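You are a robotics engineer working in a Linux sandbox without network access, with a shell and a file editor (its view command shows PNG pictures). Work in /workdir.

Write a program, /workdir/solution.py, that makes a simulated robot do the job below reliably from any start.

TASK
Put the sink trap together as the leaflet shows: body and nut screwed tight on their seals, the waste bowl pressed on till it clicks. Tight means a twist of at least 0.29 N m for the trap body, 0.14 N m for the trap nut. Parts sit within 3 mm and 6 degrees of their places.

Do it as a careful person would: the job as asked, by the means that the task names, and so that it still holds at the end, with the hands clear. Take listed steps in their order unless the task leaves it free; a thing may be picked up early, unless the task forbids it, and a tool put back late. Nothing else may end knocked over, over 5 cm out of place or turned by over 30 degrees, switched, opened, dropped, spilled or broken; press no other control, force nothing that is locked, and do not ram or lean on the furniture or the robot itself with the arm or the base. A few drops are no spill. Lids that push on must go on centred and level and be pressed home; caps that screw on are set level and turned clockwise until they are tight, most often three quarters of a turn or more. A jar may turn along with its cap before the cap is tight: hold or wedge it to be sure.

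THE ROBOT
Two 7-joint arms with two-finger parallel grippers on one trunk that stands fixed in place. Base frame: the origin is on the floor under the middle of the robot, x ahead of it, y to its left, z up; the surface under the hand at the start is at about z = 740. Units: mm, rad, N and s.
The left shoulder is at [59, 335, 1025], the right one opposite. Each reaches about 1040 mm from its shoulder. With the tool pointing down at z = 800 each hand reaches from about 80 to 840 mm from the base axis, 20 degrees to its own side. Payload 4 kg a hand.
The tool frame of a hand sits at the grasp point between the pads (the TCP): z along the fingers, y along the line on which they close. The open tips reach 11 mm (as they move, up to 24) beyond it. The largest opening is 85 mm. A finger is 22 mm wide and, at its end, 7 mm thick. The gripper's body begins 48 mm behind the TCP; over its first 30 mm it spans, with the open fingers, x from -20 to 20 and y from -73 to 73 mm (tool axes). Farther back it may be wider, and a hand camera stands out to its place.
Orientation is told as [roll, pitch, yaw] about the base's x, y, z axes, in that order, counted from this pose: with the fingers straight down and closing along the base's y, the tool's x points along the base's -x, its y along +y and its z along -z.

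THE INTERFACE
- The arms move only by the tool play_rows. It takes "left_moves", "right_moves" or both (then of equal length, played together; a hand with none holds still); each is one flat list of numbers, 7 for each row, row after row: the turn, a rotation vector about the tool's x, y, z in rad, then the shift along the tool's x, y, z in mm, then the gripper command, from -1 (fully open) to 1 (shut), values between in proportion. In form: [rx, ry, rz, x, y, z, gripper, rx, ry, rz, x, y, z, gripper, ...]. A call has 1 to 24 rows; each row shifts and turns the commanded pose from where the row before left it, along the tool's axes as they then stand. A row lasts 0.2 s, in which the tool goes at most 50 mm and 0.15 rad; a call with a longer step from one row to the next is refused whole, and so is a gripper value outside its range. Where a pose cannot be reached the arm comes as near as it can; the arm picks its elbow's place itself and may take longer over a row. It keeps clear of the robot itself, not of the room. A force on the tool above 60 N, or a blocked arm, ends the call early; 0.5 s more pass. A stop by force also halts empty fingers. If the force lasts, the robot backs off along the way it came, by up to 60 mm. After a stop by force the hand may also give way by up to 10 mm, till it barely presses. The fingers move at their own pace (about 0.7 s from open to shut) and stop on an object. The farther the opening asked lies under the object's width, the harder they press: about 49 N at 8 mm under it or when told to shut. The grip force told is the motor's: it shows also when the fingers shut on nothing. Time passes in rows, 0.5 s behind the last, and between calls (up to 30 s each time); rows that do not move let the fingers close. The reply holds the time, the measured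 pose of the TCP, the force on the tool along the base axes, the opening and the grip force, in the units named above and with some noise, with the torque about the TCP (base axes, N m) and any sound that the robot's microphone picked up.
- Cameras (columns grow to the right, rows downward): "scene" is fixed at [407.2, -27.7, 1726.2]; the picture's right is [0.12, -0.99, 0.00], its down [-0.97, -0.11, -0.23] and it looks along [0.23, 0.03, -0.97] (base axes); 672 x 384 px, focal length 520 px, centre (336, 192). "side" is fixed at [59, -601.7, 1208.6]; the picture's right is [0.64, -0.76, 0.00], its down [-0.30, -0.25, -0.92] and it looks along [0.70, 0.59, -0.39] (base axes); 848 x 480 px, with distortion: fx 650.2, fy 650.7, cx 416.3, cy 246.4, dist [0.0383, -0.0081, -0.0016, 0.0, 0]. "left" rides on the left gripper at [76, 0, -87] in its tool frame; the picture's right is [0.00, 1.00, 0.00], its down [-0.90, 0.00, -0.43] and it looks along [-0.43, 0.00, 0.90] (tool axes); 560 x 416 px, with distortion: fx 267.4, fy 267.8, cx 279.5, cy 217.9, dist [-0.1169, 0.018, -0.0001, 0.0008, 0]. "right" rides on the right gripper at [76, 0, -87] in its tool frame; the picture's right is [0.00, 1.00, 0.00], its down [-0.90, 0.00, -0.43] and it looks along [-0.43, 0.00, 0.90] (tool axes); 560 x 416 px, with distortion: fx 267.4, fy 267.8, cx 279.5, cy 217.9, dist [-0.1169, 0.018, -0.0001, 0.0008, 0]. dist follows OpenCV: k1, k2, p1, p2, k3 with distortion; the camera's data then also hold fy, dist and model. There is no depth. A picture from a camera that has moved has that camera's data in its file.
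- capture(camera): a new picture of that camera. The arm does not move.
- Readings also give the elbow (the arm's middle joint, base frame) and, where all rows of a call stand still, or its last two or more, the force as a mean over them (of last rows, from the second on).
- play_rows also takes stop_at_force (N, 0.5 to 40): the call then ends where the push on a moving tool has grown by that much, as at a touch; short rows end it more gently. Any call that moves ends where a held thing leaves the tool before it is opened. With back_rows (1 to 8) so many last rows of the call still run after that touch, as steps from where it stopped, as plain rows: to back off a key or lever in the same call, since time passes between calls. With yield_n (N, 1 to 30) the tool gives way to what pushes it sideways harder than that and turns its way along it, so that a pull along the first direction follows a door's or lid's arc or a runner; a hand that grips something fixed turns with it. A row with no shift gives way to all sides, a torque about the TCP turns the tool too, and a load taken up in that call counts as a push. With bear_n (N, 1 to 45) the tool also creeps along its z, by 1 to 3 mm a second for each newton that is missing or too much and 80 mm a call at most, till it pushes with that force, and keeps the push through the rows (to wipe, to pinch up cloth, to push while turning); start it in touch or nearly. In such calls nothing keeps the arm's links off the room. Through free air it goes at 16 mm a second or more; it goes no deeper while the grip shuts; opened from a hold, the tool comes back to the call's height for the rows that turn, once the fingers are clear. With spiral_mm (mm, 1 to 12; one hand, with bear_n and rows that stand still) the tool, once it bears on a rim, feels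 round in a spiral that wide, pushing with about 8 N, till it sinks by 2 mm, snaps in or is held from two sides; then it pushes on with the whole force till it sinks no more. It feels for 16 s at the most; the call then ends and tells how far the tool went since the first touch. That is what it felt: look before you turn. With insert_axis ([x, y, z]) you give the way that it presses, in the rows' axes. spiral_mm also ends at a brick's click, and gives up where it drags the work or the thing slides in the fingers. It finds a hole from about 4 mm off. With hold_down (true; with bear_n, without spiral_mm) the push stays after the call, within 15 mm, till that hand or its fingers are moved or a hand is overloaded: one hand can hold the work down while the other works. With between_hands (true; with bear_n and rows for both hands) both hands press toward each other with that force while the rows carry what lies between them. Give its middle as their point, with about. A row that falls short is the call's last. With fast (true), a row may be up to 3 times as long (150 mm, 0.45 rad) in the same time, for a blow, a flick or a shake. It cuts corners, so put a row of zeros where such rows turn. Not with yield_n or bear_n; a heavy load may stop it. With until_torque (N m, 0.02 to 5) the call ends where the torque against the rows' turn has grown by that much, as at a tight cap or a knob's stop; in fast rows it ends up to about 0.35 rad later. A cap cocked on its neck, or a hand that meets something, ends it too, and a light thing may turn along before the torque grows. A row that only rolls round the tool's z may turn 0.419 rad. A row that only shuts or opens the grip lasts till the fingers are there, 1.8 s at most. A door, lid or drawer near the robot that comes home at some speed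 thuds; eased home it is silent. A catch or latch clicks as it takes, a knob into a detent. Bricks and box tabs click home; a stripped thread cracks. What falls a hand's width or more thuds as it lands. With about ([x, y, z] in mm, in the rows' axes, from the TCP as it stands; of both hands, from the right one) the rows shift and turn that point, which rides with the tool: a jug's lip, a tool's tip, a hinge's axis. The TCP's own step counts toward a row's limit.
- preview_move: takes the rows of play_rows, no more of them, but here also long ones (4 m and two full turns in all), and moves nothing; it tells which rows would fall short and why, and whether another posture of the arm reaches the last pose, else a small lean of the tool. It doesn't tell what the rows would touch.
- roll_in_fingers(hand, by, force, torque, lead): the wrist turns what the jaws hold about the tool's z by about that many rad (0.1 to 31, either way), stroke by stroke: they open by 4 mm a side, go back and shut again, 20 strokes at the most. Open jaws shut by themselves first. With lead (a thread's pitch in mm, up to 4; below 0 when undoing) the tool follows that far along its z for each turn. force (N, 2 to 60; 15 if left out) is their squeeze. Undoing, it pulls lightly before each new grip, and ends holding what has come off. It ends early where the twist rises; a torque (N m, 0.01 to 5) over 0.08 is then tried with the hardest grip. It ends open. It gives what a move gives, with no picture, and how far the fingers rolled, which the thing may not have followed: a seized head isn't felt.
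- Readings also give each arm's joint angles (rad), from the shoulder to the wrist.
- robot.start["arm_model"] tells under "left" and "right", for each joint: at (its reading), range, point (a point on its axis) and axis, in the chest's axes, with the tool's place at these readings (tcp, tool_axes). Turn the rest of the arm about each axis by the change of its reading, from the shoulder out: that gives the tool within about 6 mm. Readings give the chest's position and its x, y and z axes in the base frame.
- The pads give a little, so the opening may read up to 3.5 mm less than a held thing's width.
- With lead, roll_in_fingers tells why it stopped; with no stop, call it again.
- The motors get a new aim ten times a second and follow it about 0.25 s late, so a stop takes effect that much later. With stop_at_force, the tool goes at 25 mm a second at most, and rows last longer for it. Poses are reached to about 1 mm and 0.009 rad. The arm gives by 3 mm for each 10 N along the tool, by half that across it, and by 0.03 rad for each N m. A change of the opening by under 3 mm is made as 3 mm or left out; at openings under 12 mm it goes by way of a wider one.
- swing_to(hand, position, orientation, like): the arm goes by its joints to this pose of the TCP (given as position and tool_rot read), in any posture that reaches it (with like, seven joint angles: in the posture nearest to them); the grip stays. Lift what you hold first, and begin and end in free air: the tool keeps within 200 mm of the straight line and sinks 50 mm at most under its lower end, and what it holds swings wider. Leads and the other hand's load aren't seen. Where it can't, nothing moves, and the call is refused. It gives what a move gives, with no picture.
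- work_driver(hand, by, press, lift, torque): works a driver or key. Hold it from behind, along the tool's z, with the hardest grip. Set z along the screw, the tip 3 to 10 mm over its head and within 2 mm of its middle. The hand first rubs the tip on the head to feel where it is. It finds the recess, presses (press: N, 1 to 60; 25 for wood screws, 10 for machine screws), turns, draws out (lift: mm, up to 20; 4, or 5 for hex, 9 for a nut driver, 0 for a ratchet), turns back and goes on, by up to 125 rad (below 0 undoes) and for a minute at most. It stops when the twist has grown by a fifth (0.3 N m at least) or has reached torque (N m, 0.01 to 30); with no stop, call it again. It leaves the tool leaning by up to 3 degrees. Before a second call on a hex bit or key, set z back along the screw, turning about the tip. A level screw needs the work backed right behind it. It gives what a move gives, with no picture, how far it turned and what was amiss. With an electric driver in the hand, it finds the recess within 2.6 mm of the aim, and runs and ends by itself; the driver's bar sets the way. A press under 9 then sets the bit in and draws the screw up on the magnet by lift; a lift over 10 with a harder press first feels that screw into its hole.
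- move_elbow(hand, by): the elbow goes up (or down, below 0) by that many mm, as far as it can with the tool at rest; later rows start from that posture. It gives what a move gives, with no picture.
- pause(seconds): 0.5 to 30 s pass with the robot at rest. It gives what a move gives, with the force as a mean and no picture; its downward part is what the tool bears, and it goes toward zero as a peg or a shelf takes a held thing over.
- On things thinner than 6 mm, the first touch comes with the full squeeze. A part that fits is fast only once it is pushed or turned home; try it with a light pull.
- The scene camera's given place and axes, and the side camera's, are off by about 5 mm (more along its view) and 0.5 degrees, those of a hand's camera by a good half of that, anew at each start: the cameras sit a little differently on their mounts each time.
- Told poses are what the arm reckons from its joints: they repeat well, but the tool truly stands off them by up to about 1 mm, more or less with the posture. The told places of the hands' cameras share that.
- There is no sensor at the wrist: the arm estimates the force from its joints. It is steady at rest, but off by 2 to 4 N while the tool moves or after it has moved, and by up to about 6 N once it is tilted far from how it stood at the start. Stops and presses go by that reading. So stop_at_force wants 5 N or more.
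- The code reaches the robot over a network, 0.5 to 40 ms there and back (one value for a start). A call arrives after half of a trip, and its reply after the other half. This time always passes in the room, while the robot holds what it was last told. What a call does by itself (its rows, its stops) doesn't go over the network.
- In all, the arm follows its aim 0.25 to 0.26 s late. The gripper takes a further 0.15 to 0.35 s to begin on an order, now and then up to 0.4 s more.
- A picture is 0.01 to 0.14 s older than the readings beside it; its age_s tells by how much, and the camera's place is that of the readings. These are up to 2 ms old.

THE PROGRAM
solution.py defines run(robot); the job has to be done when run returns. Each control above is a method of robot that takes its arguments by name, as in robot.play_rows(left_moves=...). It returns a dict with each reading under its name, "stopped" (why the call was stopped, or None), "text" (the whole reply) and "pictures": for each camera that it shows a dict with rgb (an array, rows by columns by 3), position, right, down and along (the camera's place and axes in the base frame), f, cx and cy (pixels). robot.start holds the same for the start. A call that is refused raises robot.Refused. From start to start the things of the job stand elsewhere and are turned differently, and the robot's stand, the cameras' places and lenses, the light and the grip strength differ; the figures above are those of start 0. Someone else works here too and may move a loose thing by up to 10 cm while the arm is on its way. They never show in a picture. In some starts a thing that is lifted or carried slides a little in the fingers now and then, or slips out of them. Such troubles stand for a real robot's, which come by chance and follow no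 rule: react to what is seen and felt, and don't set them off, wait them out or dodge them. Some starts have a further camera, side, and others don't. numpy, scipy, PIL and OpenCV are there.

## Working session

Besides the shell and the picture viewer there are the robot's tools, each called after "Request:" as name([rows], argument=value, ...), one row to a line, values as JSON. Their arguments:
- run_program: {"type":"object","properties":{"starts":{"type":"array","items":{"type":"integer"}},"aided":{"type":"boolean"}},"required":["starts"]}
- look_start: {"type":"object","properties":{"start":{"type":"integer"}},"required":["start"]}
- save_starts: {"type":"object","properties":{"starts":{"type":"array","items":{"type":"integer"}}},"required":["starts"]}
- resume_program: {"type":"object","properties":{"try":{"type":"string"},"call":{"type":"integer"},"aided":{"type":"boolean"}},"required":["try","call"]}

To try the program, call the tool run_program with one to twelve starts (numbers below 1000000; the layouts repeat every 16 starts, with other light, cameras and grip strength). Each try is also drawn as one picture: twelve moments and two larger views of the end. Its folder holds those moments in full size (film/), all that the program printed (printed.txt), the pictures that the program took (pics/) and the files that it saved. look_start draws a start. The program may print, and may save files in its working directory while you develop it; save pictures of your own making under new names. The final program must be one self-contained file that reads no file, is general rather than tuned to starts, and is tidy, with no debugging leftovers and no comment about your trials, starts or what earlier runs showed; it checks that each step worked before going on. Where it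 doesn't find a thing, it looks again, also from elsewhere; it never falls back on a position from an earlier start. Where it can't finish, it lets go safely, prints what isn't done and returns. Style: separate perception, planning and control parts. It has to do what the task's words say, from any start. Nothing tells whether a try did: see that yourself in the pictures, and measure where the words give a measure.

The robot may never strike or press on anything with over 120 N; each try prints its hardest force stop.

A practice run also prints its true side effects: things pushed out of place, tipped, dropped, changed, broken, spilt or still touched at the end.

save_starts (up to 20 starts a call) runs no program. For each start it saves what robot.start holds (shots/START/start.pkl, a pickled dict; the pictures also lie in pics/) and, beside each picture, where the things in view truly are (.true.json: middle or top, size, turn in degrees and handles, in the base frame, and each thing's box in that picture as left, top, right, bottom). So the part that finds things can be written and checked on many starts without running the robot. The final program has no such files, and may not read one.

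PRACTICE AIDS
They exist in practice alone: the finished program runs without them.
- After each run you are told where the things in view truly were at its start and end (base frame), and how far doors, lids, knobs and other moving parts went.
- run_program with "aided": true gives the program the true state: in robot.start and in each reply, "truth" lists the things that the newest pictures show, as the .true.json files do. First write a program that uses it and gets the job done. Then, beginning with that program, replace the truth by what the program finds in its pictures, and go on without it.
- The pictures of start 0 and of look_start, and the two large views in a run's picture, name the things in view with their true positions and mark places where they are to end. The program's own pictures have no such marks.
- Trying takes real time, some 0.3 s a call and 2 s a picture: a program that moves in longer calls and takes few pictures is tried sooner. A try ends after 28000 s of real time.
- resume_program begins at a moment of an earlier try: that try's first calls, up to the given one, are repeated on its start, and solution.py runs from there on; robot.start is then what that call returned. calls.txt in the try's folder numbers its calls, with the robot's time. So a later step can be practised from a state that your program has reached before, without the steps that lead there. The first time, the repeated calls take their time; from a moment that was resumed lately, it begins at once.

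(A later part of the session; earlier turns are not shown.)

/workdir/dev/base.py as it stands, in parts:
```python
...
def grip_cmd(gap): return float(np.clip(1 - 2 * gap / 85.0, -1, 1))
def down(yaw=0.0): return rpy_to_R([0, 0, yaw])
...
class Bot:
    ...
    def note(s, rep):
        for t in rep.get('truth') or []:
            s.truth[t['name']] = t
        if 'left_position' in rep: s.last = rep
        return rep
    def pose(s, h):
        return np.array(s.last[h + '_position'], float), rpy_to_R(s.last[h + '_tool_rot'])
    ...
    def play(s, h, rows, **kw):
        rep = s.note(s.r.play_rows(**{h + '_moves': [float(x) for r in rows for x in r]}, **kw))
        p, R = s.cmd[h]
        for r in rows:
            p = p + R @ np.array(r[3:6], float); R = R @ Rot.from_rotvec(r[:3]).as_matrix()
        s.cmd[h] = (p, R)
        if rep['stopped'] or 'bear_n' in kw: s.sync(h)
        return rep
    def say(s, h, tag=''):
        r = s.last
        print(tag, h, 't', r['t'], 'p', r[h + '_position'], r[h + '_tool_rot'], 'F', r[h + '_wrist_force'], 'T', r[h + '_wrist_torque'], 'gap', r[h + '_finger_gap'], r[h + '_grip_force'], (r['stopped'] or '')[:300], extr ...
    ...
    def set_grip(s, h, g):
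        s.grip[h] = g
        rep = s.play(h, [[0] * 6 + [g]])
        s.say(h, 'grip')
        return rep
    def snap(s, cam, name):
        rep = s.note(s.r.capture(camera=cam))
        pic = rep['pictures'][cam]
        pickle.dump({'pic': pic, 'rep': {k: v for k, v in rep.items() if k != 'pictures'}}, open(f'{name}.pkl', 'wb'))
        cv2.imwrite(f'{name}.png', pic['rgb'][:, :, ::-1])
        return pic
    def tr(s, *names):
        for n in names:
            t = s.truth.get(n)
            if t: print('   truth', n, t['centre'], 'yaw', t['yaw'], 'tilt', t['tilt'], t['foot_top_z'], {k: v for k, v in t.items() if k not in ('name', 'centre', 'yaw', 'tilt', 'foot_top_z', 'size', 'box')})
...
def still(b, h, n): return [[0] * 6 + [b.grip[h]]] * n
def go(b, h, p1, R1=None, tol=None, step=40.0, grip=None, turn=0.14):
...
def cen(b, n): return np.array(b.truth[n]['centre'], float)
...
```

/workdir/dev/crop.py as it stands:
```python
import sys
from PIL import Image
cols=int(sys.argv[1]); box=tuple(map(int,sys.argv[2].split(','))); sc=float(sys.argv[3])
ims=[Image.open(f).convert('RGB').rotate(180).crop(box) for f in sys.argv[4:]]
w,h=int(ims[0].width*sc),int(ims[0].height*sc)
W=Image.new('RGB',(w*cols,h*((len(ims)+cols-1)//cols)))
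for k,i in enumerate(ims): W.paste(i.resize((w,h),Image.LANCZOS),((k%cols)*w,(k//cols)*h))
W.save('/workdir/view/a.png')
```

```bash
cd /workdir; cat runs/014_start3/calls.txt | tail -18; for r in 006_start3 007_start3 008_start3 009_start3 012_start5 012_start13; do echo == $r; cut -c1-220 runs/$r/printed.txt | grep -v "left move" | head -50; done
```

```text
16 19.9 s play_rows
17 20.8 s play_rows
18 22.5 s play_rows
19 25.4 s play_rows
20 26.1 s play_rows
21 26.9 s play_rows
22 27.6 s play_rows
23 28.3 s play_rows
24 29.0 s play_rows
25 29.7 s play_rows
26 30.4 s play_rows
27 31.2 s play_rows
28 31.2 s capture
29 33.5 s play_rows
30 33.5 s capture
31 34.5 s play_rows
32 35.4 s play_rows
33 35.4 s capture
== 006_start3
left grip -0.21176470588235285 gap 51.7 force 0.0 [624.9, 40.2, 840.3] [-0.2, -0.2, -3.2] None
[624.4, 40.0, 820.4] [-0.2, 0.3, -0.1] 51.7 0.0 None {'name': 'cup seal', 'centre': [625.0, 40.0, 792.0], 'size': [58.0, 58.0, 5.0], 'yaw': -90.0, 'tilt': 1, 'foot_top_z': [789.0, 795.0]}
[624.7, 40.5, 818.1] [-1.3, -0.1, 0.0] 51.7 0.0 None {'name': 'cup seal', 'centre': [625.0, 40.0, 792.0], 'size': [58.0, 58.0, 5.0], 'yaw': -90.0, 'tilt': 1, 'foot_top_z': [789.0, 795.0]}
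[624.7, 40.6, 816.1] [0.6, 1.9, -0.8] 51.7 0.0 None {'name': 'cup seal', 'centre': [625.0, 40.0, 792.0], 'size': [58.0, 58.0, 5.0], 'yaw': -90.0, 'tilt': 1, 'foot_top_z': [789.0, 795.0]}
[625.0, 40.1, 815.2] [-0.8, 1.4, 0.7] 51.7 0.6 None {'name': 'cup seal', 'centre': [625.0, 40.0, 792.0], 'size': [58.0, 58.0, 5.0], 'yaw': -90.0, 'tilt': 0, 'foot_top_z': [789.0, 795.0]}
[625.1, 40.1, 814.8] [-1.5, 1.6, 3.2] 51.7 0.9 None {'name': 'cup seal', 'centre': [625.0, 40.0, 792.0], 'size': [58.0, 58.0, 5.0], 'yaw': -90.0, 'tilt': 0, 'foot_top_z': [789.0, 795.0]}
[625.4, 40.0, 814.2] [-1.9, 1.4, 5.3] 51.7 1.0 None {'name': 'cup seal', 'centre': [625.0, 39.0, 791.0], 'size': [58.0, 58.0, 5.0], 'yaw': -90.0, 'tilt': 0, 'foot_top_z': [788.0, 794.0]}
[625.8, 39.6, 812.9] [-1.4, 0.9, 6.4] 51.7 0.6 None {'name': 'cup seal', 'centre': [625.0, 39.0, 790.0], 'size': [58.0, 58.0, 5.0], 'yaw': -90.0, 'tilt': 0, 'foot_top_z': [787.0, 793.0]}
[625.8, 39.2, 810.8] [-0.9, 0.3, 6.4] 51.7 0.8 None {'name': 'cup seal', 'centre': [625.0, 39.0, 788.0], 'size': [58.0, 58.0, 5.0], 'yaw': -90.0, 'tilt': 0, 'foot_top_z': [785.0, 791.0]}
[625.9, 39.3, 808.9] [-0.8, -0.1, 6.9] 51.7 0.9 None {'name': 'cup seal', 'centre': [626.0, 39.0, 786.0], 'size': [58.0, 58.0, 5.0], 'yaw': -90.0, 'tilt': 0, 'foot_top_z': [783.0, 789.0]}
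[626.1, 39.2, 806.9] [-0.5, -0.4, 7.5] 51.7 0.7 None {'name': 'cup seal', 'centre': [626.0, 39.0, 784.0], 'size': [58.0, 58.0, 5.0], 'yaw': -90.0, 'tilt': 0, 'foot_top_z': [781.0, 787.0]}
[626.3, 38.9, 804.9] [-0.5, 0.5, 7.0] 51.7 1.2 None {'name': 'cup seal', 'centre': [626.0, 38.0, 782.0], 'size': [58.0, 58.0, 5.0], 'yaw': -90.0, 'tilt': 0, 'foot_top_z': [779.0, 785.0]}
left grip -0.6470588235294117 gap 70.4 force 0.0 [626.1, 39.1, 805.0] [-0.5, 0.0, -0.4] None
{'name': 'cup seal', 'centre': [626.0, 39.0, 782.0], 'size': [58.0, 58.0, 5.0], 'yaw': -90.0, 'tilt': 0, 'foot_top_z': [779.0, 785.0]}
== 007_start3
right move [ 560. -120.  900.] err [-0.2  0.3 -0.3] [0.001 0.    0.002] F [-1.0, 1.2, 0.7]  
right move [ 560. -120.  900.] err [-0.9  0.1 -0.2] [ 0.     0.001 -0.388] F [0.8, 1.2, 1.4]  right hand out of reach, approached as far as the arm can: row 10 (row 10: joint 6, 7 at its end (1 is at the shoulder); short
grip right t 9.1 p [559.1, -119.8, 899.7] [0.001, 0.0, 1.183] F [0.6, 0.7, 1.4] T [-0.23, 0.13, 0.1] gap 85.3 0.1  
grip right t 10.7 p [559.1, -119.8, 899.7] [0.001, 0.0, 1.183] F [0.7, 0.7, 1.4] T [-0.22, 0.14, 0.1] gap 40.5 0.1  
t: 10.7
left_position: [521.8, 207.9, 1027.6]
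left_tool_rot: [-0.068, -0.37, -1.187]
left_wrist_force: [0.0, -0.1, -0.3]
left_mean force: [0.01, -0.1, -0.35]
left_wrist_torque: [0.12, 0.12, 0.06]
left_finger_gap: 85.3
left_grip_force: 0.1
left_joint angles: [-0.412, 1.461, -2.424, 1.546, 1.381, 2.046, 3.06]
left_elbow: [435.8, 512.0, 1075.2]
right_position: [559.1, -119.8, 899.7]
right_tool_rot: [0.001, 0.0, 1.183]
right_wrist_force: [0.7, 0.7, 1.4]
right_mean force: [0.64, 0.77, 1.36]
right_wrist_torque: [-0.22, 0.14, 0.1]
right_finger_gap: 40.5
right_grip_force: 0.1
right_joint angles: [-0.091, 1.504, -2.047, 1.349, 1.607, 2.051, 3.06]
right_elbow: [476.0, -383.0, 1059.0]
right joints allow a turn about the tool's z of: [6.109, 0.0]
chest position: [0.1, -0.2, 1025.0]
chest axes: [[1.0, 0.0, 0.0], [0.0, 1.0, 0.0], [0.0, 0.0, 1.0]]
== 008_start3
right move [ 700.  -20. 1000.] err [-26.7 -20.8   0.7] [ 0.001 -0.002  0.002] F [-0.3, 1.0, 1.3]  right hand out of reach, approached as far as the arm can: row 6 (row 6: joint 4 at its end (1 is at the shoulder); short 
right move [ 700.  -20. 1000.] err [-26.6 -21.1  -0.1] [-0.001 -0.003  0.001] F [-0.8, 1.4, 0.9]  
right move [ 700.  -20. 1000.] err [-27.2 -20.5   0.6] [ 0.001 -0.004 -0.004] F [-0.2, 2.1, 0.7]  
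right move [ 700.  -20. 1000.] err [-27.  -20.4   0.3] [ 0.003 -0.003 -0.006] F [0.6, 0.9, 0.8]  
grip right t 14.4 p [673.1, -40.5, 1000.5] [-0.004, 0.002, 2.738] F [0.5, 0.8, 0.9] T [-0.17, 0.09, -0.05] gap 85.3 0.0  
grip right t 15.7 p [673.1, -40.5, 1000.4] [-0.004, 0.002, 2.738] F [0.5, 0.8, 0.9] T [-0.16, 0.07, -0.07] gap 40.5 0.0  
t: 15.7
left_position: [438.3, 112.7, 1145.5]
left_tool_rot: [-0.005, -1.068, -0.196]
left_wrist_force: [-0.5, -0.3, -1.3]
left_mean force: [-0.54, -0.32, -1.22]
left_wrist_torque: [0.16, -0.11, 0.4]
left_finger_gap: 85.3
left_grip_force: 0.0
left_joint angles: [-0.44, -0.431, -0.918, 2.217, 0.164, 0.178, 2.571]
left_elbow: [-107.2, 260.0, 1405.2]
right_position: [673.1, -40.5, 1000.4]
right_tool_rot: [-0.004, 0.002, 2.738]
right_wrist_force: [0.5, 0.8, 0.9]
right_mean force: [0.52, 0.83, 0.88]
right_wrist_torque: [-0.16, 0.07, -0.07]
right_finger_gap: 40.5
right_grip_force: 0.0
right_joint angles: [0.428, 1.145, -0.34, 0.08, 0.328, 1.916, -0.859]
right_elbow: [410.1, -177.0, 1199.9]
right joints allow a turn about the tool's z of: [2.094, -3.84]
chest position: [0.1, -0.2, 1025.0]
chest axes: [[1.0, 0.0, 0.0], [0.0, 1.0, 0.0], [0.0, 0.0, 1.0]]
== 009_start3
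right move [ 450. -300.  950.] err [-0.9 -0.3 -0.4] [ 0.006 -0.002  0.002] F [0.6, 2.6, 1.6]  
grip left t 8.1 p [624.6, 39.5, 799.2] [0.0, 0.0, 0.0] F [0.0, 0.1, -0.2] T [0.01, -0.01, 0.01] gap 49.0 25.0  
grip left t 14.6 p [480.2, 0.2, 799.4] [0.0, 0.0, 0.0] F [-1.0, 0.6, 0.5] T [0.02, -0.1, -0.01] gap 72.8 0.1  
   truth trap cup [481.0, 0.0, 767.0] yaw 70.0 tilt 0 [740.0, 794.0] {}
grip left t 20.6 p [587.1, 227.4, 770.3] [0.0, 0.0, 0.0] F [-0.9, 0.4, 0.4] T [-0.02, -0.13, 0.07] gap 57.1 0.6  
   truth cup seal [587.0, 227.0, 754.0] yaw -90.0 tilt 0 [752.0, 757.0] {}
   truth trap cup [481.0, 0.0, 767.0] yaw 70.0 tilt 0 [740.0, 794.0] {}
 left t 27.9 p [480.4, 1.0, 800.5] [0.0, 0.0, 0.0] F [-0.3, 0.8, -0.1] T [-0.05, -0.07, 0.07] gap 56.8 0.1  
   truth cup seal [587.0, 227.0, 754.0] yaw -90.0 tilt 0 [752.0, 757.0] {}
   truth trap cup [481.0, 0.0, 767.0] yaw 70.0 tilt 0 [740.0, 794.0] {}
grip left t 29.1 p [480.2, 1.0, 801.0] [0.0, 0.0, 0.0] F [0.6, 0.8, -0.2] T [-0.04, 0.08, 0.04] gap 65.6 0.0  
grip left t 30.9 p [480.4, 0.5, 824.5] [0.0, 0.0, 0.0] F [0.0, 0.6, -1.3] T [-0.14, -0.05, 0.09] gap 51.7 0.2  
bear left t 36.0 p [481.3, -1.5, 796.4] [0.003, -0.009, 0.0] F [-3.0, 1.7, 20.3] T [0.3, 0.12, 0.15] gap 51.3 5.2  
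   truth cup seal [587.0, 227.0, 754.0] yaw -90.0 tilt 0 [752.0, 757.0] {}
   truth trap cup [482.0, -1.0, 767.0] yaw 70.0 tilt 0 [740.0, 794.0] {}
   truth cup seal [587.0, 227.0, 754.0] yaw -90.0 tilt 0 [752.0, 757.0] {}
   truth trap cup [481.0, 1.0, 767.0] yaw 70.0 tilt 0 [740.0, 794.0] {}
grip left t 43.5 p [679.2, 322.8, 824.6] [0.002, -0.007, 0.0] F [0.4, 0.4, 3.8] T [-0.25, 0.19, 0.0] gap 38.8 46.0  
   truth trap body [680.0, 309.0, 781.0] yaw -90.0 tilt 0 [744.0, 818.0] {}
   truth trap body [480.0, -14.0, 840.0] yaw -90.0 tilt 1 [803.0, 878.0] {}
   truth trap cup [481.0, 1.0, 767.0] yaw 70.0 tilt 0 [740.0, 794.0] {}
== 012_start5
cup seal out1 766.0 57.6 0.7 [(12, 0, 57.6, None), (11, 0, 57.6, None), (11, 0, 57.6, None), (11, 0, 57.6, None)]
cup seal out2 767.0 55.7 0.6 [(20, 0, 55.7, None), (73, 0, 55.7, None), (72, 0, 55.0, None), (32, 0, 55.0, None)]
cup seal out.5 767.1 57.6 0.6 [(13, 0, 57.6, None), (13, 0, 57.9, None), (12, 0, 57.9, None), (12, 0, 57.6, None)]
cup seal out1 766.8 57.0 1.2 [(12, 0, 57.0, None), (14, 0, 57.3, None), (14, 0, 57.3, None), (14, 0, 57.3, None)]
cup seal wall 778.4 5.8 35.1 [(24, 0, 5.8, None), (24, 0, 5.8, None), (24, 0, 5.8, None), (24, 0, 5.8, None)]
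cup seal wall 778.3 5.8 34.8 [(23, 0, 5.8, None), (24, 0, 5.8, None), (24, 0, 5.8, None), (24, 0, 5.8, None)]
pipe seal out1 771.3 39.0 1.0 [(16, 0, 39.0, None), (16, 0, 39.0, None), (16, 0, 39.0, None), (16, 0, 39.0, None)]
pipe seal out2 771.8 38.4 0.1 [(22, 0, 38.4, None), (76, 0, 38.1, None), (77, 0, 38.1, None), (36, 0, 38.1, None)]
pipe seal out.5 772.3 39.7 0.8 [(23, 0, 39.0, None), (22, 0, 39.7, None), (22, 1, 39.7, None), (22, 0, 39.7, None)]
pipe seal out1 772.6 38.4 0.8 [(21, 41, 38.4, None), (73, 41, 38.4, None), (72, 41, 38.4, None), (37, 41, 38.7, None)]
pipe seal wall 779.6 0.0 27.3 [(38, 13, 0.0, None), (90, 13, 0.0, None), (89, 13, 0.0, None), (49, 13, 0.0, None)]
pipe seal wall 780.3 0.0 29.4 [(37, 13, 0.0, None), (89, 13, 0.0, None), (90, 13, 0.0, None), (50, 13, 0.0, None)]
== 012_start13
cup seal out1 765.7 57.7 0.7 [(11, 1, 57.7, None), (12, 1, 57.7, None), (12, 1, 57.7, None), (12, 1, 57.7, None)]
cup seal out2 765.6 55.7 0.4 [(14, 0, 55.7, None), (72, 0, 55.7, None), (72, 0, 55.7, None), (32, 0, 55.7, None)]
cup seal out.5 766.1 57.7 0.7 [(12, 0, 57.7, None), (11, 0, 58.0, None), (12, 0, 58.0, None), (11, 0, 58.0, None)]
cup seal out1 766.1 57.1 1.2 [(11, 0, 57.1, None), (12, 0, 56.8, None), (12, 0, 56.8, None), (11, 0, 56.8, None)]
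cup seal wall 777.4 5.5 44.3 [(23, 0, 5.5, None), (24, 0, 5.5, None), (23, 0, 5.5, None), (23, 0, 5.5, None)]
cup seal wall 777.4 0.0 37.9 [(32, 14, 0.0, None), (84, 14, 0.0, None), (84, 14, 0.0, None), (44, 14, 0.0, None)]
pipe seal out1 769.3 39.1 0.5 [(14, 0, 39.1, None), (14, 0, 39.1, None), (14, 0, 39.1, None), (14, 0, 39.1, None)]
pipe seal out2 769.8 38.3 0.6 [(15, 0, 38.3, None), (14, 0, 38.3, None), (15, 0, 38.3, None), (16, 0, 38.3, None)]
pipe seal out.5 770.1 39.1 0.9 [(15, 0, 39.1, None), (15, 0, 39.1, None), (16, 0, 39.1, None), (15, 0, 39.1, None)]
pipe seal out1 770.5 39.7 0.1 [(15, 0, 39.7, None), (15, 0, 39.7, None), (16, 0, 39.7, None), (16, 0, 39.7, None)]
pipe seal wall 779.3 6.7 46.8 [(35, 14, 0.0, None), (37, 14, 0.0, 'stopped in row 1 (left hand): the held thing left the tool; the commanded pose is now the measured one'), (84, 14, 0.0, None), (44, 14, 0.0, None)]
pipe seal wall 777.7 1.7 39.4 [(33, 14, 0.0, 'stopped in row 2 (left hand): the held thing left the tool; the commanded pose is now the measured one'), (85, 14, 0.0, None), (84, 14, 0.0, None), (44, 14, 0.0, None)]
```

View /workdir/runs/014_start3/film.png

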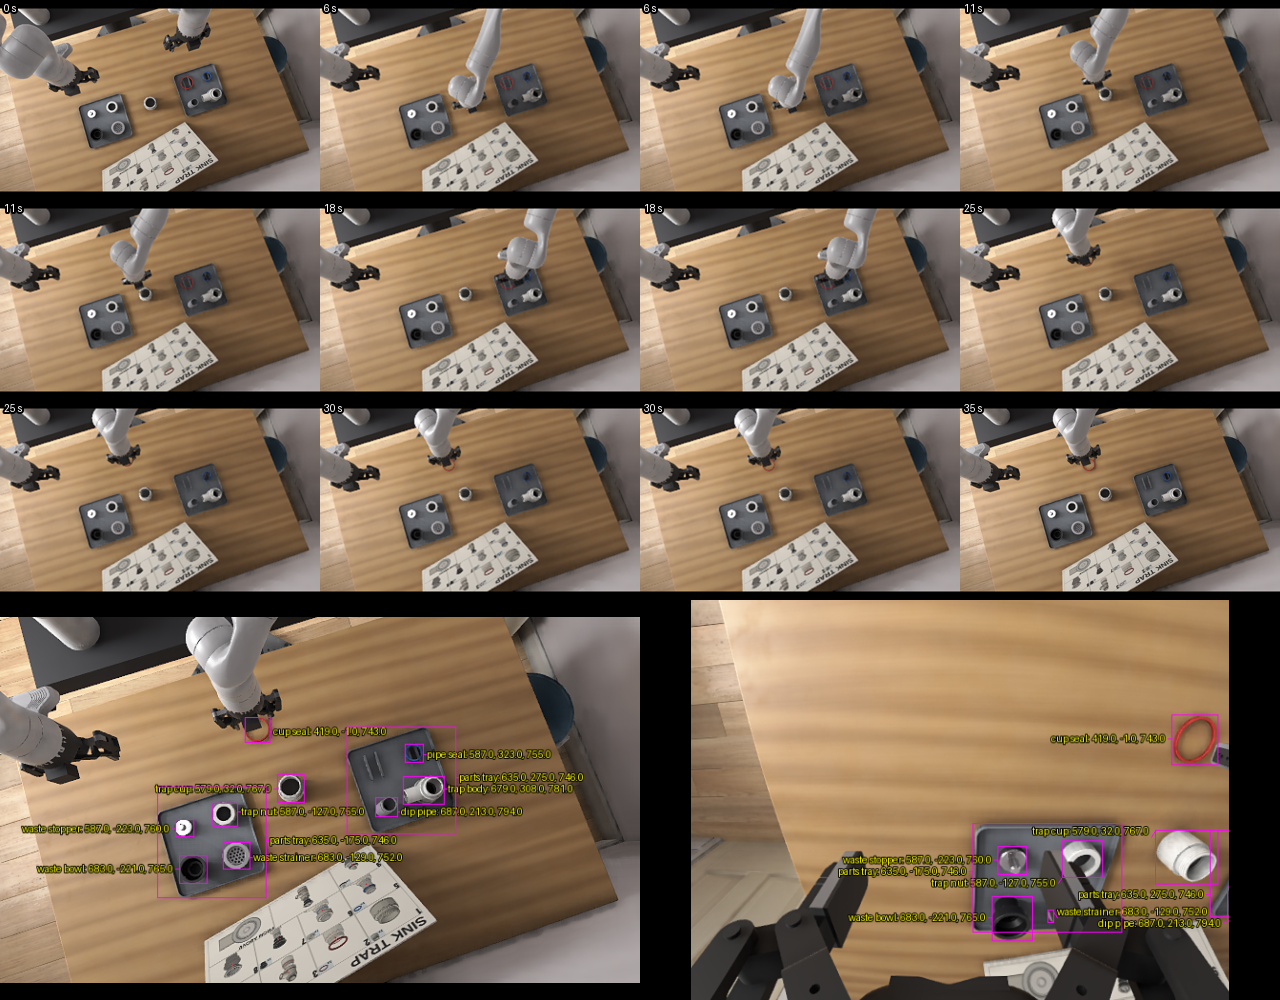

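```bash
cd /workdir; cat > dev/e10.py <<'EOF'
def run(robot):
    b = Bot(robot)
    h = 'left'
    for name, d in (('cup seal', 58), ('pipe seal', 40)):
        for k, sq in enumerate((0.6, 1.0, 1.4, 1.8, 2.5, 4, 7, 12, 18, 0.8, 1.2)):
            c = cen(b, name)
            go(b, h, [c[0], c[1], 800], down(0)); b.note(robot.capture(camera=h))
            c = cen(b, name)
            if b.truth[name]['tilt'] > 3: print('tilted', b.truth[name]); break
            yaw = np.radians(b.truth['trap body']['yaw'] + 90)
            z = 765.5 if d == 58 else 768.5
            go(b, h, [c[0], c[1], z + 8], down(yaw), grip=grip_cmd(d + 8))
            go(b, h, [c[0], c[1], z], step=8)
            b.grip[h] = grip_cmd(d - sq); r1 = b.play(h, still(b, h, 1))
            log = []
            def rec():
                b.note(robot.capture(camera=h)); t = b.truth[name]
                log.append((round(b.pose(h)[0][2] - t['centre'][2]), t['tilt'], b.last['left_finger_gap']))
            go(b, h, [c[0], c[1], z + 14], step=4); rec()
            if sq in (4, 12): b.snap(h, f'{name[0]}{sq}')
            b.note(robot.pause(seconds=8)); rec()
            g = b.grip[h]
            for j in range(2):
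                b.play(h, [[0, 0, 0, 0, 0, s, g] for s in (-10, 10, -2, 2, -10, 0, 10, 0, -1, 1) * 2]); rec()
            print(name, sq, r1['left_finger_gap'], log)
            go(b, h, [c[0], c[1], z + 0.5 + min(10, max(0, log[-1][0] - (z - 755)))], step=8)
            b.grip[h] = grip_cmd(d + 8); b.play(h, still(b, h, 1))
            go(b, h, [c[0], c[1], 800])
EOF
cat dev/base.py dev/e10.py > solution.py
```

```text
(no output)
```

Request:
run_program(starts=[5,13], aided=true)

```text
start 5: the program ran to its end; ended at 554 s after 356 calls; force stops 0; side effects: none; picture: runs/015_start5/film.png
truly, at the start (base frame, mm): trap cup middle [596.0, -35.0, 767.0], turned -6.0 degrees; cup seal middle [600.0, 167.0, 754.0], turned -86.0 degrees; dip pipe middle [700.0, 161.0, 794.0], turned -86.0 degrees; pipe seal middle [592.0, 263.0, 755.0], turned -86.0 degrees; waste strainer middle [687.0, -201.0, 752.0], turned -90.0 degrees; waste stopper middle [590.0, -295.0, 760.0], turned -90.0 degrees; trap body middle [685.0, 255.0, 781.0], turned -86.0 degrees; trap nut middle [591.0, -199.0, 755.0], turned -90.0 degrees; waste bowl middle [686.0, -293.0, 765.0], turned -90.0 degrees; parts tray middle [639.0, -247.0, 746.0], turned -90.0 degrees; parts tray middle [644.0, 219.0, 746.0], turned -86.0 degrees
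truly, at the end (base frame, mm): trap cup middle [596.0, -35.0, 767.0], turned -6.0 degrees; cup seal middle [601.0, 170.0, 754.0], turned -85.0 degrees; dip pipe middle [701.0, 162.0, 794.0], turned -86.0 degrees; pipe seal middle [590.0, 264.0, 755.0], turned -86.0 degrees; waste strainer middle [687.0, -201.0, 752.0], turned -90.0 degrees; waste stopper middle [590.0, -295.0, 760.0], turned -90.0 degrees; trap body middle [685.0, 256.0, 781.0], turned -86.0 degrees; trap nut middle [591.0, -199.0, 755.0], turned -90.0 degrees; waste bowl middle [686.0, -293.0, 765.0], turned -90.0 degrees; parts tray middle [644.0, 220.0, 746.0], turned -86.0 degrees; parts tray middle [639.0, -247.0, 746.0], turned -90.0 degrees; leaflet middle [891.0, 137.0, 873.0], turned -83.0 degrees
cup seal 0.6 57.6 [(10, 0, 57.6), (11, 0, 57.6), (10, 0, 57.6), (10, 0, 57.6)]
cup seal 1.0 57.9 [(12, 0, 57.9), (12, 0, 57.6), (19, 0, 57.9), (25, 0, 57.6)]
cup seal 1.4 57.0 [(11, 0, 57.0), (11, 0, 57.0), (26, 0, 56.3), (25, 0, 56.3)]
cup seal 1.8 57.0 [(10, 0, 57.0), (11, 0, 57.0), (26, 0, 56.3), (26, 0, 56.3)]
cup seal 2.5 55.7 [(16, 0, 56.0), (25, 0, 55.7), (26, 0, 55.7), (26, 0, 55.7)]
cup seal 4 55.0 [(19, 0, 54.7), (26, 0, 54.4), (26, 0, 54.4), (25, 0, 54.4)]
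cup seal 7 51.8 [(25, 0, 51.5), (25, 0, 51.5), (26, 0, 51.5), (26, 0, 51.5)]
cup seal 12 46.7 [(25, 0, 46.4), (26, 0, 46.4), (25, 0, 46.4), (26, 0, 46.4)]
cup seal 18 40.6 [(22, 0, 41.6), (26, 0, 40.6), (26, 0, 40.6), (24, 0, 40.6)]
cup seal 0.8 57.9 [(10, 0, 57.9), (10, 0, 57.9), (11, 0, 57.9), (11, 0, 57.9)]
cup seal 1.2 57.3 [(11, 0, 57.3), (10, 0, 57.0), (26, 0, 57.0), (26, 0, 57.0)]
pipe seal 0.6 39.7 [(28, 0, 39.7), (27, 0, 39.7), (28, 0, 39.7), (28, 0, 39.7)]
pipe seal 1.0 39.0 [(13, 0, 38.7), (13, 0, 39.0), (14, 0, 39.0), (13, 0, 39.0)]
pipe seal 1.4 39.0 [(13, 0, 39.0), (13, 0, 39.0), (13, 0, 39.0), (13, 0, 39.0)]
pipe seal 1.8 38.4 [(14, 0, 38.4), (13, 0, 38.4), (13, 0, 38.4), (14, 0, 38.4)]
pipe seal 2.5 37.8 [(15, 0, 37.8), (27, 0, 37.1), (28, 0, 37.1), (28, 0, 37.1)]
pipe seal 4 36.8 [(28, 0, 36.5), (28, 0, 36.5), (28, 0, 36.5), (28, 0, 36.5)]
pipe seal 7 33.9 [(24, 0, 33.9), (27, 0, 33.3), (28, 0, 33.3), (28, 0, 33.3)]
pipe seal 12 28.8 [(28, 2, 28.5), (28, 0, 28.5), (28, 0, 28.5), (28, 0, 28.5)]
pipe seal 18 23.0 [(13, 1, 22.7), (14, 1, 22.7), (14, 2, 23.0), (14, 2, 22.7)]
pipe seal 0.8 39.7 [(27, 0, 39.7), (27, 0, 39.7), (28, 0, 39.7), (28, 0, 39.7)]
pipe seal 1.2 38.7 [(13, 0, 38.7), (13, 0, 38.7), (14, 0, 38.7), (13, 0, 38.7)]

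start 13: the program ran to its end; ended at 556 s after 356 calls; force stops 0; side effects: none; picture: runs/015_start13/film.png
truly, at the start (base frame, mm): trap cup middle [571.0, 38.0, 767.0], turned -63.0 degrees; cup seal middle [585.0, 184.0, 754.0], turned -87.0 degrees; dip pipe middle [686.0, 176.0, 794.0], turned -87.0 degrees; pipe seal middle [580.0, 280.0, 755.0], turned -87.0 degrees; waste strainer middle [683.0, -179.0, 752.0], turned -90.0 degrees; waste stopper middle [587.0, -273.0, 760.0], turned -90.0 degrees; trap body middle [672.0, 270.0, 781.0], turned -87.0 degrees; trap nut middle [587.0, -177.0, 755.0], turned -90.0 degrees; waste bowl middle [683.0, -271.0, 765.0], turned -90.0 degrees; parts tray middle [635.0, -225.0, 746.0], turned -90.0 degrees; parts tray middle [630.0, 235.0, 746.0], turned -87.0 degrees
truly, at the end (base frame, mm): trap cup middle [571.0, 38.0, 767.0], turned -63.0 degrees; cup seal middle [584.0, 181.0, 754.0], turned -87.0 degrees; dip pipe middle [686.0, 174.0, 794.0], turned -87.0 degrees; pipe seal middle [583.0, 279.0, 755.0], turned -88.0 degrees; waste strainer middle [683.0, -179.0, 752.0], turned -90.0 degrees; waste stopper middle [587.0, -273.0, 760.0], turned -90.0 degrees; trap body middle [673.0, 268.0, 781.0], turned -87.0 degrees; trap nut middle [587.0, -177.0, 755.0], turned -90.0 degrees; waste bowl middle [683.0, -271.0, 765.0], turned -90.0 degrees; parts tray middle [631.0, 233.0, 746.0], turned -87.0 degrees; parts tray middle [635.0, -225.0, 746.0], turned -90.0 degrees; leaflet middle [890.0, 76.0, 873.0], turned -100.0 degrees
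cup seal 0.6 57.7 [(11, 0, 57.7), (11, 0, 57.7), (12, 0, 57.7), (12, 0, 57.7)]
cup seal 1.0 57.7 [(11, 2, 57.7), (10, 2, 57.7), (14, 2, 57.7), (25, 0, 57.1)]
cup seal 1.4 56.3 [(11, 0, 56.8), (26, 0, 56.3), (26, 0, 56.3), (26, 0, 56.3)]
cup seal 1.8 56.8 [(18, 0, 56.8), (26, 0, 56.3), (25, 0, 56.3), (26, 0, 56.3)]
cup seal 2.5 55.7 [(25, 0, 55.1), (25, 0, 55.1), (26, 0, 55.1), (25, 0, 55.1)]
cup seal 4 54.5 [(26, 0, 54.5), (25, 0, 54.5), (26, 0, 54.5), (26, 0, 54.5)]
cup seal 7 51.6 [(26, 0, 51.3), (26, 0, 51.3), (26, 0, 51.3), (26, 0, 51.3)]
cup seal 12 46.7 [(25, 0, 46.4), (25, 0, 46.4), (25, 0, 46.4), (26, 0, 46.4)]
cup seal 18 41.2 [(26, 0, 40.3), (26, 0, 40.3), (26, 0, 40.3), (25, 0, 40.3)]
cup seal 0.8 58.0 [(15, 0, 57.7), (25, 0, 57.7), (26, 0, 57.7), (26, 0, 57.7)]
cup seal 1.2 56.8 [(13, 0, 56.8), (26, 0, 56.3), (26, 0, 56.3), (26, 0, 56.3)]
pipe seal 0.6 39.7 [(17, 0, 39.7), (18, 0, 39.7), (17, 0, 39.7), (17, 0, 39.7)]
pipe seal 1.0 39.7 [(28, 0, 39.7), (27, 0, 39.7), (27, 0, 39.7), (27, 0, 39.7)]
pipe seal 1.4 38.9 [(14, 0, 38.9), (14, 0, 38.9), (14, 0, 38.9), (14, 0, 38.9)]
pipe seal 1.8 38.9 [(14, 0, 38.9), (14, 0, 38.9), (14, 0, 38.9), (14, 0, 38.9)]
pipe seal 2.5 38.0 [(17, 0, 38.3), (28, 0, 37.7), (28, 0, 37.7), (28, 0, 37.7)]
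pipe seal 4 36.0 [(28, 0, 36.0), (27, 0, 36.0), (28, 0, 36.0), (28, 0, 36.0)]
pipe seal 7 33.1 [(28, 0, 32.8), (28, 0, 32.8), (27, 0, 32.8), (27, 0, 32.8)]
pipe seal 12 28.7 [(28, 0, 28.1), (27, 0, 28.1), (27, 0, 28.1), (28, 0, 28.1)]
pipe seal 18 22.9 [(15, 2, 22.9), (14, 3, 23.2), (14, 3, 23.2), (15, 4, 23.2)]
pipe seal 0.8 39.7 [(27, 0, 39.7), (27, 0, 39.7), (28, 0, 39.7), (28, 0, 39.7)]
pipe seal 1.2 38.9 [(13, 0, 38.9), (13, 0, 38.9), (14, 0, 38.9), (14, 0, 38.9)]
```

```bash
cd /workdir; cat runs/015_*/printed.txt | cut -c1-200
```

```text
cup seal 0.6 57.7 [(11, 0, 57.7), (11, 0, 57.7), (12, 0, 57.7), (12, 0, 57.7)]
cup seal 1.0 57.7 [(11, 2, 57.7), (10, 2, 57.7), (14, 2, 57.7), (25, 0, 57.1)]
cup seal 1.4 56.3 [(11, 0, 56.8), (26, 0, 56.3), (26, 0, 56.3), (26, 0, 56.3)]
cup seal 1.8 56.8 [(18, 0, 56.8), (26, 0, 56.3), (25, 0, 56.3), (26, 0, 56.3)]
cup seal 2.5 55.7 [(25, 0, 55.1), (25, 0, 55.1), (26, 0, 55.1), (25, 0, 55.1)]
cup seal 4 54.5 [(26, 0, 54.5), (25, 0, 54.5), (26, 0, 54.5), (26, 0, 54.5)]
cup seal 7 51.6 [(26, 0, 51.3), (26, 0, 51.3), (26, 0, 51.3), (26, 0, 51.3)]
cup seal 12 46.7 [(25, 0, 46.4), (25, 0, 46.4), (25, 0, 46.4), (26, 0, 46.4)]
cup seal 18 41.2 [(26, 0, 40.3), (26, 0, 40.3), (26, 0, 40.3), (25, 0, 40.3)]
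cup seal 0.8 58.0 [(15, 0, 57.7), (25, 0, 57.7), (26, 0, 57.7), (26, 0, 57.7)]
cup seal 1.2 56.8 [(13, 0, 56.8), (26, 0, 56.3), (26, 0, 56.3), (26, 0, 56.3)]
pipe seal 0.6 39.7 [(17, 0, 39.7), (18, 0, 39.7), (17, 0, 39.7), (17, 0, 39.7)]
pipe seal 1.0 39.7 [(28, 0, 39.7), (27, 0, 39.7), (27, 0, 39.7), (27, 0, 39.7)]
pipe seal 1.4 38.9 [(14, 0, 38.9), (14, 0, 38.9), (14, 0, 38.9), (14, 0, 38.9)]
pipe seal 1.8 38.9 [(14, 0, 38.9), (14, 0, 38.9), (14, 0, 38.9), (14, 0, 38.9)]
pipe seal 2.5 38.0 [(17, 0, 38.3), (28, 0, 37.7), (28, 0, 37.7), (28, 0, 37.7)]
pipe seal 4 36.0 [(28, 0, 36.0), (27, 0, 36.0), (28, 0, 36.0), (28, 0, 36.0)]
pipe seal 7 33.1 [(28, 0, 32.8), (28, 0, 32.8), (27, 0, 32.8), (27, 0, 32.8)]
pipe seal 12 28.7 [(28, 0, 28.1), (27, 0, 28.1), (27, 0, 28.1), (28, 0, 28.1)]
pipe seal 18 22.9 [(15, 2, 22.9), (14, 3, 23.2), (14, 3, 23.2), (15, 4, 23.2)]
pipe seal 0.8 39.7 [(27, 0, 39.7), (27, 0, 39.7), (28, 0, 39.7), (28, 0, 39.7)]
pipe seal 1.2 38.9 [(13, 0, 38.9), (13, 0, 38.9), (14, 0, 38.9), (14, 0, 38.9)]
cup seal 0.6 57.6 [(10, 0, 57.6), (11, 0, 57.6), (10, 0, 57.6), (10, 0, 57.6)]
cup seal 1.0 57.9 [(12, 0, 57.9), (12, 0, 57.6), (19, 0, 57.9), (25, 0, 57.6)]
cup seal 1.4 57.0 [(11, 0, 57.0), (11, 0, 57.0), (26, 0, 56.3), (25, 0, 56.3)]
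cup seal 1.8 57.0 [(10, 0, 57.0), (11, 0, 57.0), (26, 0, 56.3), (26, 0, 56.3)]
cup seal 2.5 55.7 [(16, 0, 56.0), (25, 0, 55.7), (26, 0, 55.7), (26, 0, 55.7)]
cup seal 4 55.0 [(19, 0, 54.7), (26, 0, 54.4), (26, 0, 54.4), (25, 0, 54.4)]
cup seal 7 51.8 [(25, 0, 51.5), (25, 0, 51.5), (26, 0, 51.5), (26, 0, 51.5)]
cup seal 12 46.7 [(25, 0, 46.4), (26, 0, 46.4), (25, 0, 46.4), (26, 0, 46.4)]
cup seal 18 40.6 [(22, 0, 41.6), (26, 0, 40.6), (26, 0, 40.6), (24, 0, 40.6)]
cup seal 0.8 57.9 [(10, 0, 57.9), (10, 0, 57.9), (11, 0, 57.9), (11, 0, 57.9)]
cup seal 1.2 57.3 [(11, 0, 57.3), (10, 0, 57.0), (26, 0, 57.0), (26, 0, 57.0)]
pipe seal 0.6 39.7 [(28, 0, 39.7), (27, 0, 39.7), (28, 0, 39.7), (28, 0, 39.7)]
pipe seal 1.0 39.0 [(13, 0, 38.7), (13, 0, 39.0), (14, 0, 39.0), (13, 0, 39.0)]
pipe seal 1.4 39.0 [(13, 0, 39.0), (13, 0, 39.0), (13, 0, 39.0), (13, 0, 39.0)]
pipe seal 1.8 38.4 [(14, 0, 38.4), (13, 0, 38.4), (13, 0, 38.4), (14, 0, 38.4)]
pipe seal 2.5 37.8 [(15, 0, 37.8), (27, 0, 37.1), (28, 0, 37.1), (28, 0, 37.1)]
pipe seal 4 36.8 [(28, 0, 36.5), (28, 0, 36.5), (28, 0, 36.5), (28, 0, 36.5)]
pipe seal 7 33.9 [(24, 0, 33.9), (27, 0, 33.3), (28, 0, 33.3), (28, 0, 33.3)]
pipe seal 12 28.8 [(28, 2, 28.5), (28, 0, 28.5), (28, 0, 28.5), (28, 0, 28.5)]
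pipe seal 18 23.0 [(13, 1, 22.7), (14, 1, 22.7), (14, 2, 23.0), (14, 2, 22.7)]
pipe seal 0.8 39.7 [(27, 0, 39.7), (27, 0, 39.7), (28, 0, 39.7), (28, 0, 39.7)]
pipe seal 1.2 38.7 [(13, 0, 38.7), (13, 0, 38.7), (14, 0, 38.7), (13, 0, 38.7)]
```

```bash
cd /workdir; python dev/crop.py 3 160,60,400,240 2.2 runs/015_start5/{c4,c12,p4,p12}.png runs/015_start13/{c12,p12}.png
```

```text
(no output)
```

View /workdir/view/a.png

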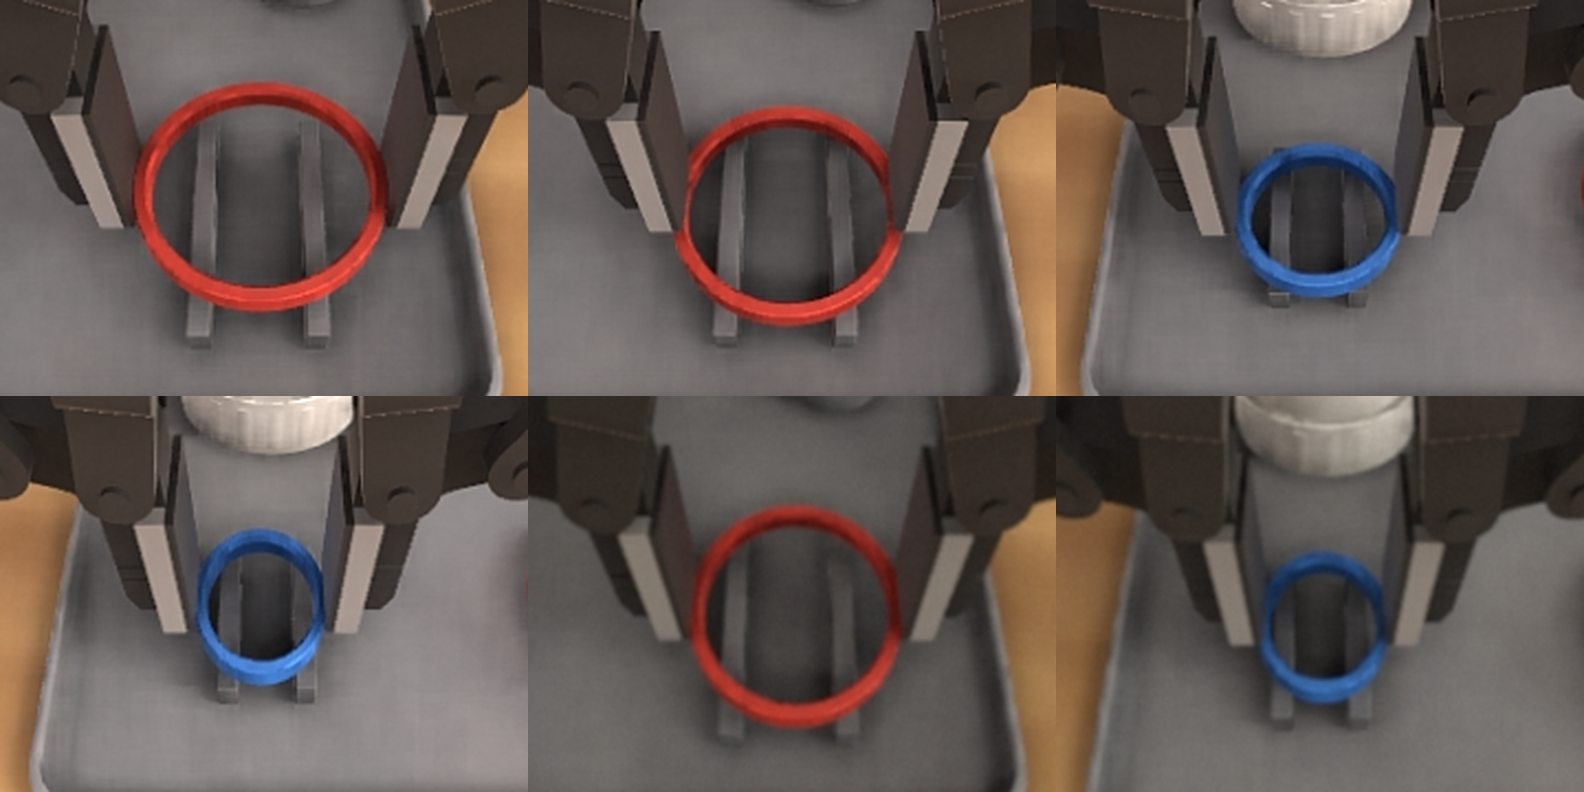

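```bash
cd /workdir; cat >> dev/base.py <<'EOF'
def glide(b, h, p1, R1=None, v=20.0, **kw):
    p, R = b.cmd[h]; p1 = np.array(p1, float)
    if R1 is None: R1 = R
    rv = Rot.from_matrix(R.T @ R1).as_rotvec()
    n = int(np.clip(np.ceil(max(1.57 * np.linalg.norm(p1 - p) / v, 1.57 * np.linalg.norm(rv) / 0.14, 1.2 * np.sqrt(np.linalg.norm(p1 - p)))), 1, 24))
    s = (1 - np.cos(np.linspace(0, np.pi, n + 1))) / 2
    rows = [list(rv * (s[i + 1] - s[i])) + list((R @ Rot.from_rotvec(rv * s[i]).as_matrix()).T @ (p1 - p) * (s[i + 1] - s[i])) + [b.grip[h]] for i in range(n)]
    rep = b.play(h, rows, **kw)
    if not rep['stopped']:
        p, R = b.pose(h); pc, Rc = b.cmd[h]
        w = 0.4 if np.linalg.norm(p - pc) < 2 else 0.9
        b.cmd[h] = (pc + w * (p - pc), Rot.from_rotvec(w * Rot.from_matrix(R @ Rc.T).as_rotvec()).as_matrix() @ Rc)
    return rep
def look(b, h, *names):
    b.note(b.r.capture(camera=h)); b.tr(*names)
def pick_ring(b, h, name, ask, z):
    for k in range(5):
        c = cen(b, name); yaw = np.radians(b.truth['trap body']['yaw'] + 90) if name == 'cup seal' else 0.0
        go(b, h, [c[0], c[1], z + 30], down(yaw), grip=grip_cmd(ask + 9)); look(b, h); c = cen(b, name)
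        go(b, h, [c[0], c[1], z], step=15, tol=0.7); p = b.pose(h)[0]
        b.set_grip(h, grip_cmd(ask))
        glide(b, h, [c[0], c[1], z + 14]); g = b.grip[h]
        b.play(h, [[0, 0, 0, 0, 0, s, g] for s in (-8, 8, -8, 0, 8, 0)]); look(b, h, name)
        dz = b.pose(h)[0][2] - cen(b, name)[2]
        if dz < p[2] - c[2] + 2.2: return np.array([p[0] - c[0], 0, dz])
        glide(b, h, [c[0], c[1], z + 4]); b.set_grip(h, grip_cmd(ask + 9))
EOF
cat > dev/e11.py <<'EOF'
def run(robot):
    b = Bot(robot)
    h = 'left'
    go(b, 'right', [450, -300, 950], down(0))
    c = cen(b, 'trap cup')
    go(b, h, [c[0], c[1], 860], down(0)); go(b, h, [c[0], c[1], 785], tol=0.8); b.set_grip(h, 1)
    go(b, h, [c[0], c[1], 810]); glide(b, h, [420, 0, 810]); go(b, h, [420, 0, 788], tol=0.4); go(b, h, [420, 0, 784.5]); b.set_grip(h, grip_cmd(70))
    w = b.pose(h)[0][:2]
    go(b, h, [420, 0, 785], down(1.57), tol=0.4); b.set_grip(h, grip_cmd(56)); w[0] = b.pose(h)[0][0]; b.set_grip(h, grip_cmd(70))
    go(b, h, [420, 0, 850], down(0)); b.snap(h, 'a0'); b.tr('trap cup'); print('w', w)
    c = cen(b, 'cup seal'); go(b, h, [c[0], c[1], 850])
    off = pick_ring(b, h, 'cup seal', 57.3, 765.5); print('off', off)
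    glide(b, h, [c[0], c[1], 825]); glide(b, h, [w[0], w[1], 825], down(0)); glide(b, h, [w[0] + off[0], w[1], 800 + off[2]]); b.snap(h, 'a1'); b.tr('cup seal', 'trap cup'); b.say(h)
    for k in range(7):
        glide(b, h, [w[0] + off[0], w[1], 798.5 - 1.5 * k + off[2]]); b.say(h); b.snap(h, f'b{k}'); b.tr('cup seal')
    b.set_grip(h, grip_cmd(66)); go(b, h, [w[0], w[1], 825]); b.snap(h, 'a3'); b.tr('cup seal', 'trap cup')
EOF
cat dev/base.py dev/e11.py > solution.py
```

```text
(no output)
```

Request:
run_program(starts=[5], aided=true)

```text
start 5: the program ran to its end; ended at 53 s after 50 calls; force stops 0; side effects: none; picture: runs/016_start5/film.png
truly, at the start (base frame, mm): trap cup middle [596.0, -35.0, 767.0], turned -6.0 degrees; cup seal middle [600.0, 167.0, 754.0], turned -86.0 degrees; dip pipe middle [700.0, 161.0, 794.0], turned -86.0 degrees; pipe seal middle [592.0, 263.0, 755.0], turned -86.0 degrees; waste strainer middle [687.0, -201.0, 752.0], turned -90.0 degrees; waste stopper middle [590.0, -295.0, 760.0], turned -90.0 degrees; trap body middle [685.0, 255.0, 781.0], turned -86.0 degrees; trap nut middle [591.0, -199.0, 755.0], turned -90.0 degrees; waste bowl middle [686.0, -293.0, 765.0], turned -90.0 degrees; parts tray middle [639.0, -247.0, 746.0], turned -90.0 degrees; parts tray middle [644.0, 219.0, 746.0], turned -86.0 degrees
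truly, at the end (base frame, mm): trap cup middle [421.0, 0.0, 767.0], turned -6.0 degrees; cup seal middle [420.0, 0.0, 779.0], turned -90.0 degrees; dip pipe middle [700.0, 161.0, 794.0], turned -86.0 degrees; pipe seal middle [592.0, 263.0, 755.0], turned -86.0 degrees; waste strainer middle [687.0, -201.0, 752.0], turned -90.0 degrees; waste stopper middle [590.0, -295.0, 760.0], turned -90.0 degrees; trap body middle [685.0, 255.0, 781.0], turned -86.0 degrees; trap nut middle [591.0, -199.0, 755.0], turned -90.0 degrees; waste bowl middle [686.0, -293.0, 765.0], turned -90.0 degrees; parts tray middle [639.0, -247.0, 746.0], turned -90.0 degrees; parts tray middle [644.0, 219.0, 746.0], turned -86.0 degrees
rip left t 17.0 p [420.0, 0.1, 784.0] [0.002, 0.0, -0.002] F [-0.3, 0.0, -0.9] T [-0.01, 0.22, -0.06] gap 70.7 0.1  
grip left t 23.0 p [420.0, 0.0, 784.5] [-0.002, 0.002, 1.572] F [-0.3, 0.1, -0.1] T [-0.03, 0.07, 0.07] gap 57.6 18.0  
grip left t 24.1 p [420.1, 0.0, 784.5] [-0.002, 0.002, 1.572] F [-0.3, 0.0, -0.2] T [-0.02, 0.08, 0.07] gap 70.1 0.0  
   truth trap cup [421.0, 0.0, 767.0] yaw -6.0 tilt 0 [740.0, 794.0] {}
w [420.    0.1]
grip left t 32.6 p [599.9, 167.2, 765.1] [-0.002, -0.004, 0.07] F [0.6, -0.3, 0.6] T [-0.02, 0.07, 0.02] gap 57.3 0.6  
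   truth cup seal [600.0, 167.0, 767.0] yaw -86.0 tilt 0 [765.0, 770.0] {}
off [ 0.   0.  12.3]
   truth cup seal [420.0, 0.0, 800.0] yaw -89.0 tilt 0 [797.0, 803.0] {}
   truth trap cup [421.0, 0.0, 767.0] yaw -6.0 tilt 0 [740.0, 794.0] {}
 left t 44.2 p [420.0, -0.2, 812.5] [0.007, -0.002, 0.007] F [0.1, 1.1, 1.1] T [-0.13, 0.18, 0.0] gap 57.3 0.5  
 left t 45.2 p [419.9, 0.1, 810.4] [0.007, -0.002, 0.007] F [-0.6, 1.1, 0.7] T [-0.18, 0.04, -0.05] gap 57.3 0.6  
   truth cup seal [420.0, 0.0, 798.0] yaw -89.0 tilt 0 [795.0, 801.0] {}
 left t 46.1 p [419.9, 0.1, 809.3] [0.005, -0.002, 0.007] F [-0.9, 0.4, 1.1] T [-0.08, -0.04, -0.07] gap 57.3 0.3  
   truth cup seal [420.0, 0.0, 797.0] yaw -89.0 tilt 0 [794.0, 800.0] {}
 left t 47.0 p [420.1, -0.1, 806.7] [0.007, -0.002, 0.007] F [-0.3, -1.0, 0.8] T [0.14, 0.0, -0.06] gap 57.3 0.2  
   truth cup seal [420.0, 0.0, 795.0] yaw -89.0 tilt 0 [792.0, 797.0] {}
 left t 48.0 p [420.2, -0.2, 807.1] [0.005, -0.003, 0.007] F [-0.3, -0.9, 0.8] T [0.12, 0.01, -0.06] gap 57.3 0.3  
   truth cup seal [420.0, 0.0, 795.0] yaw -89.0 tilt 0 [792.0, 798.0] {}
 left t 48.9 p [420.5, 0.5, 804.7] [0.005, -0.002, 0.007] F [-0.7, -0.9, 0.6] T [0.11, 0.04, 0.04] gap 57.9 2.2  
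   truth cup seal [420.0, 1.0, 792.0] yaw -89.0 tilt 0 [790.0, 795.0] {}
 left t 49.9 p [419.8, 0.5, 803.4] [0.005, -0.002, 0.007] F [0.1, -0.8, 0.7] T [0.13, 0.14, 0.02] gap 57.9 2.7  
   truth cup seal [420.0, 1.0, 791.0] yaw -89.0 tilt 0 [788.0, 794.0] {}
 left t 50.8 p [420.1, 0.3, 802.3] [0.005, -0.002, 0.007] F [-1.4, 0.6, -0.7] T [-0.06, -0.03, 0.01] gap 57.9 2.5  
   truth cup seal [420.0, 0.0, 790.0] yaw -89.0 tilt 0 [787.0, 793.0] {}
grip left t 51.9 p [420.1, 0.2, 801.4] [0.005, -0.002, -0.002] F [-0.5, 0.7, -0.6] T [-0.09, 0.08, -0.01] gap 66.9 0.1  
   truth cup seal [420.0, 0.0, 779.0] yaw -90.0 tilt 0 [776.0, 781.0] {}
   truth trap cup [421.0, 0.0, 767.0] yaw -6.0 tilt 0 [740.0, 794.0] {}
```

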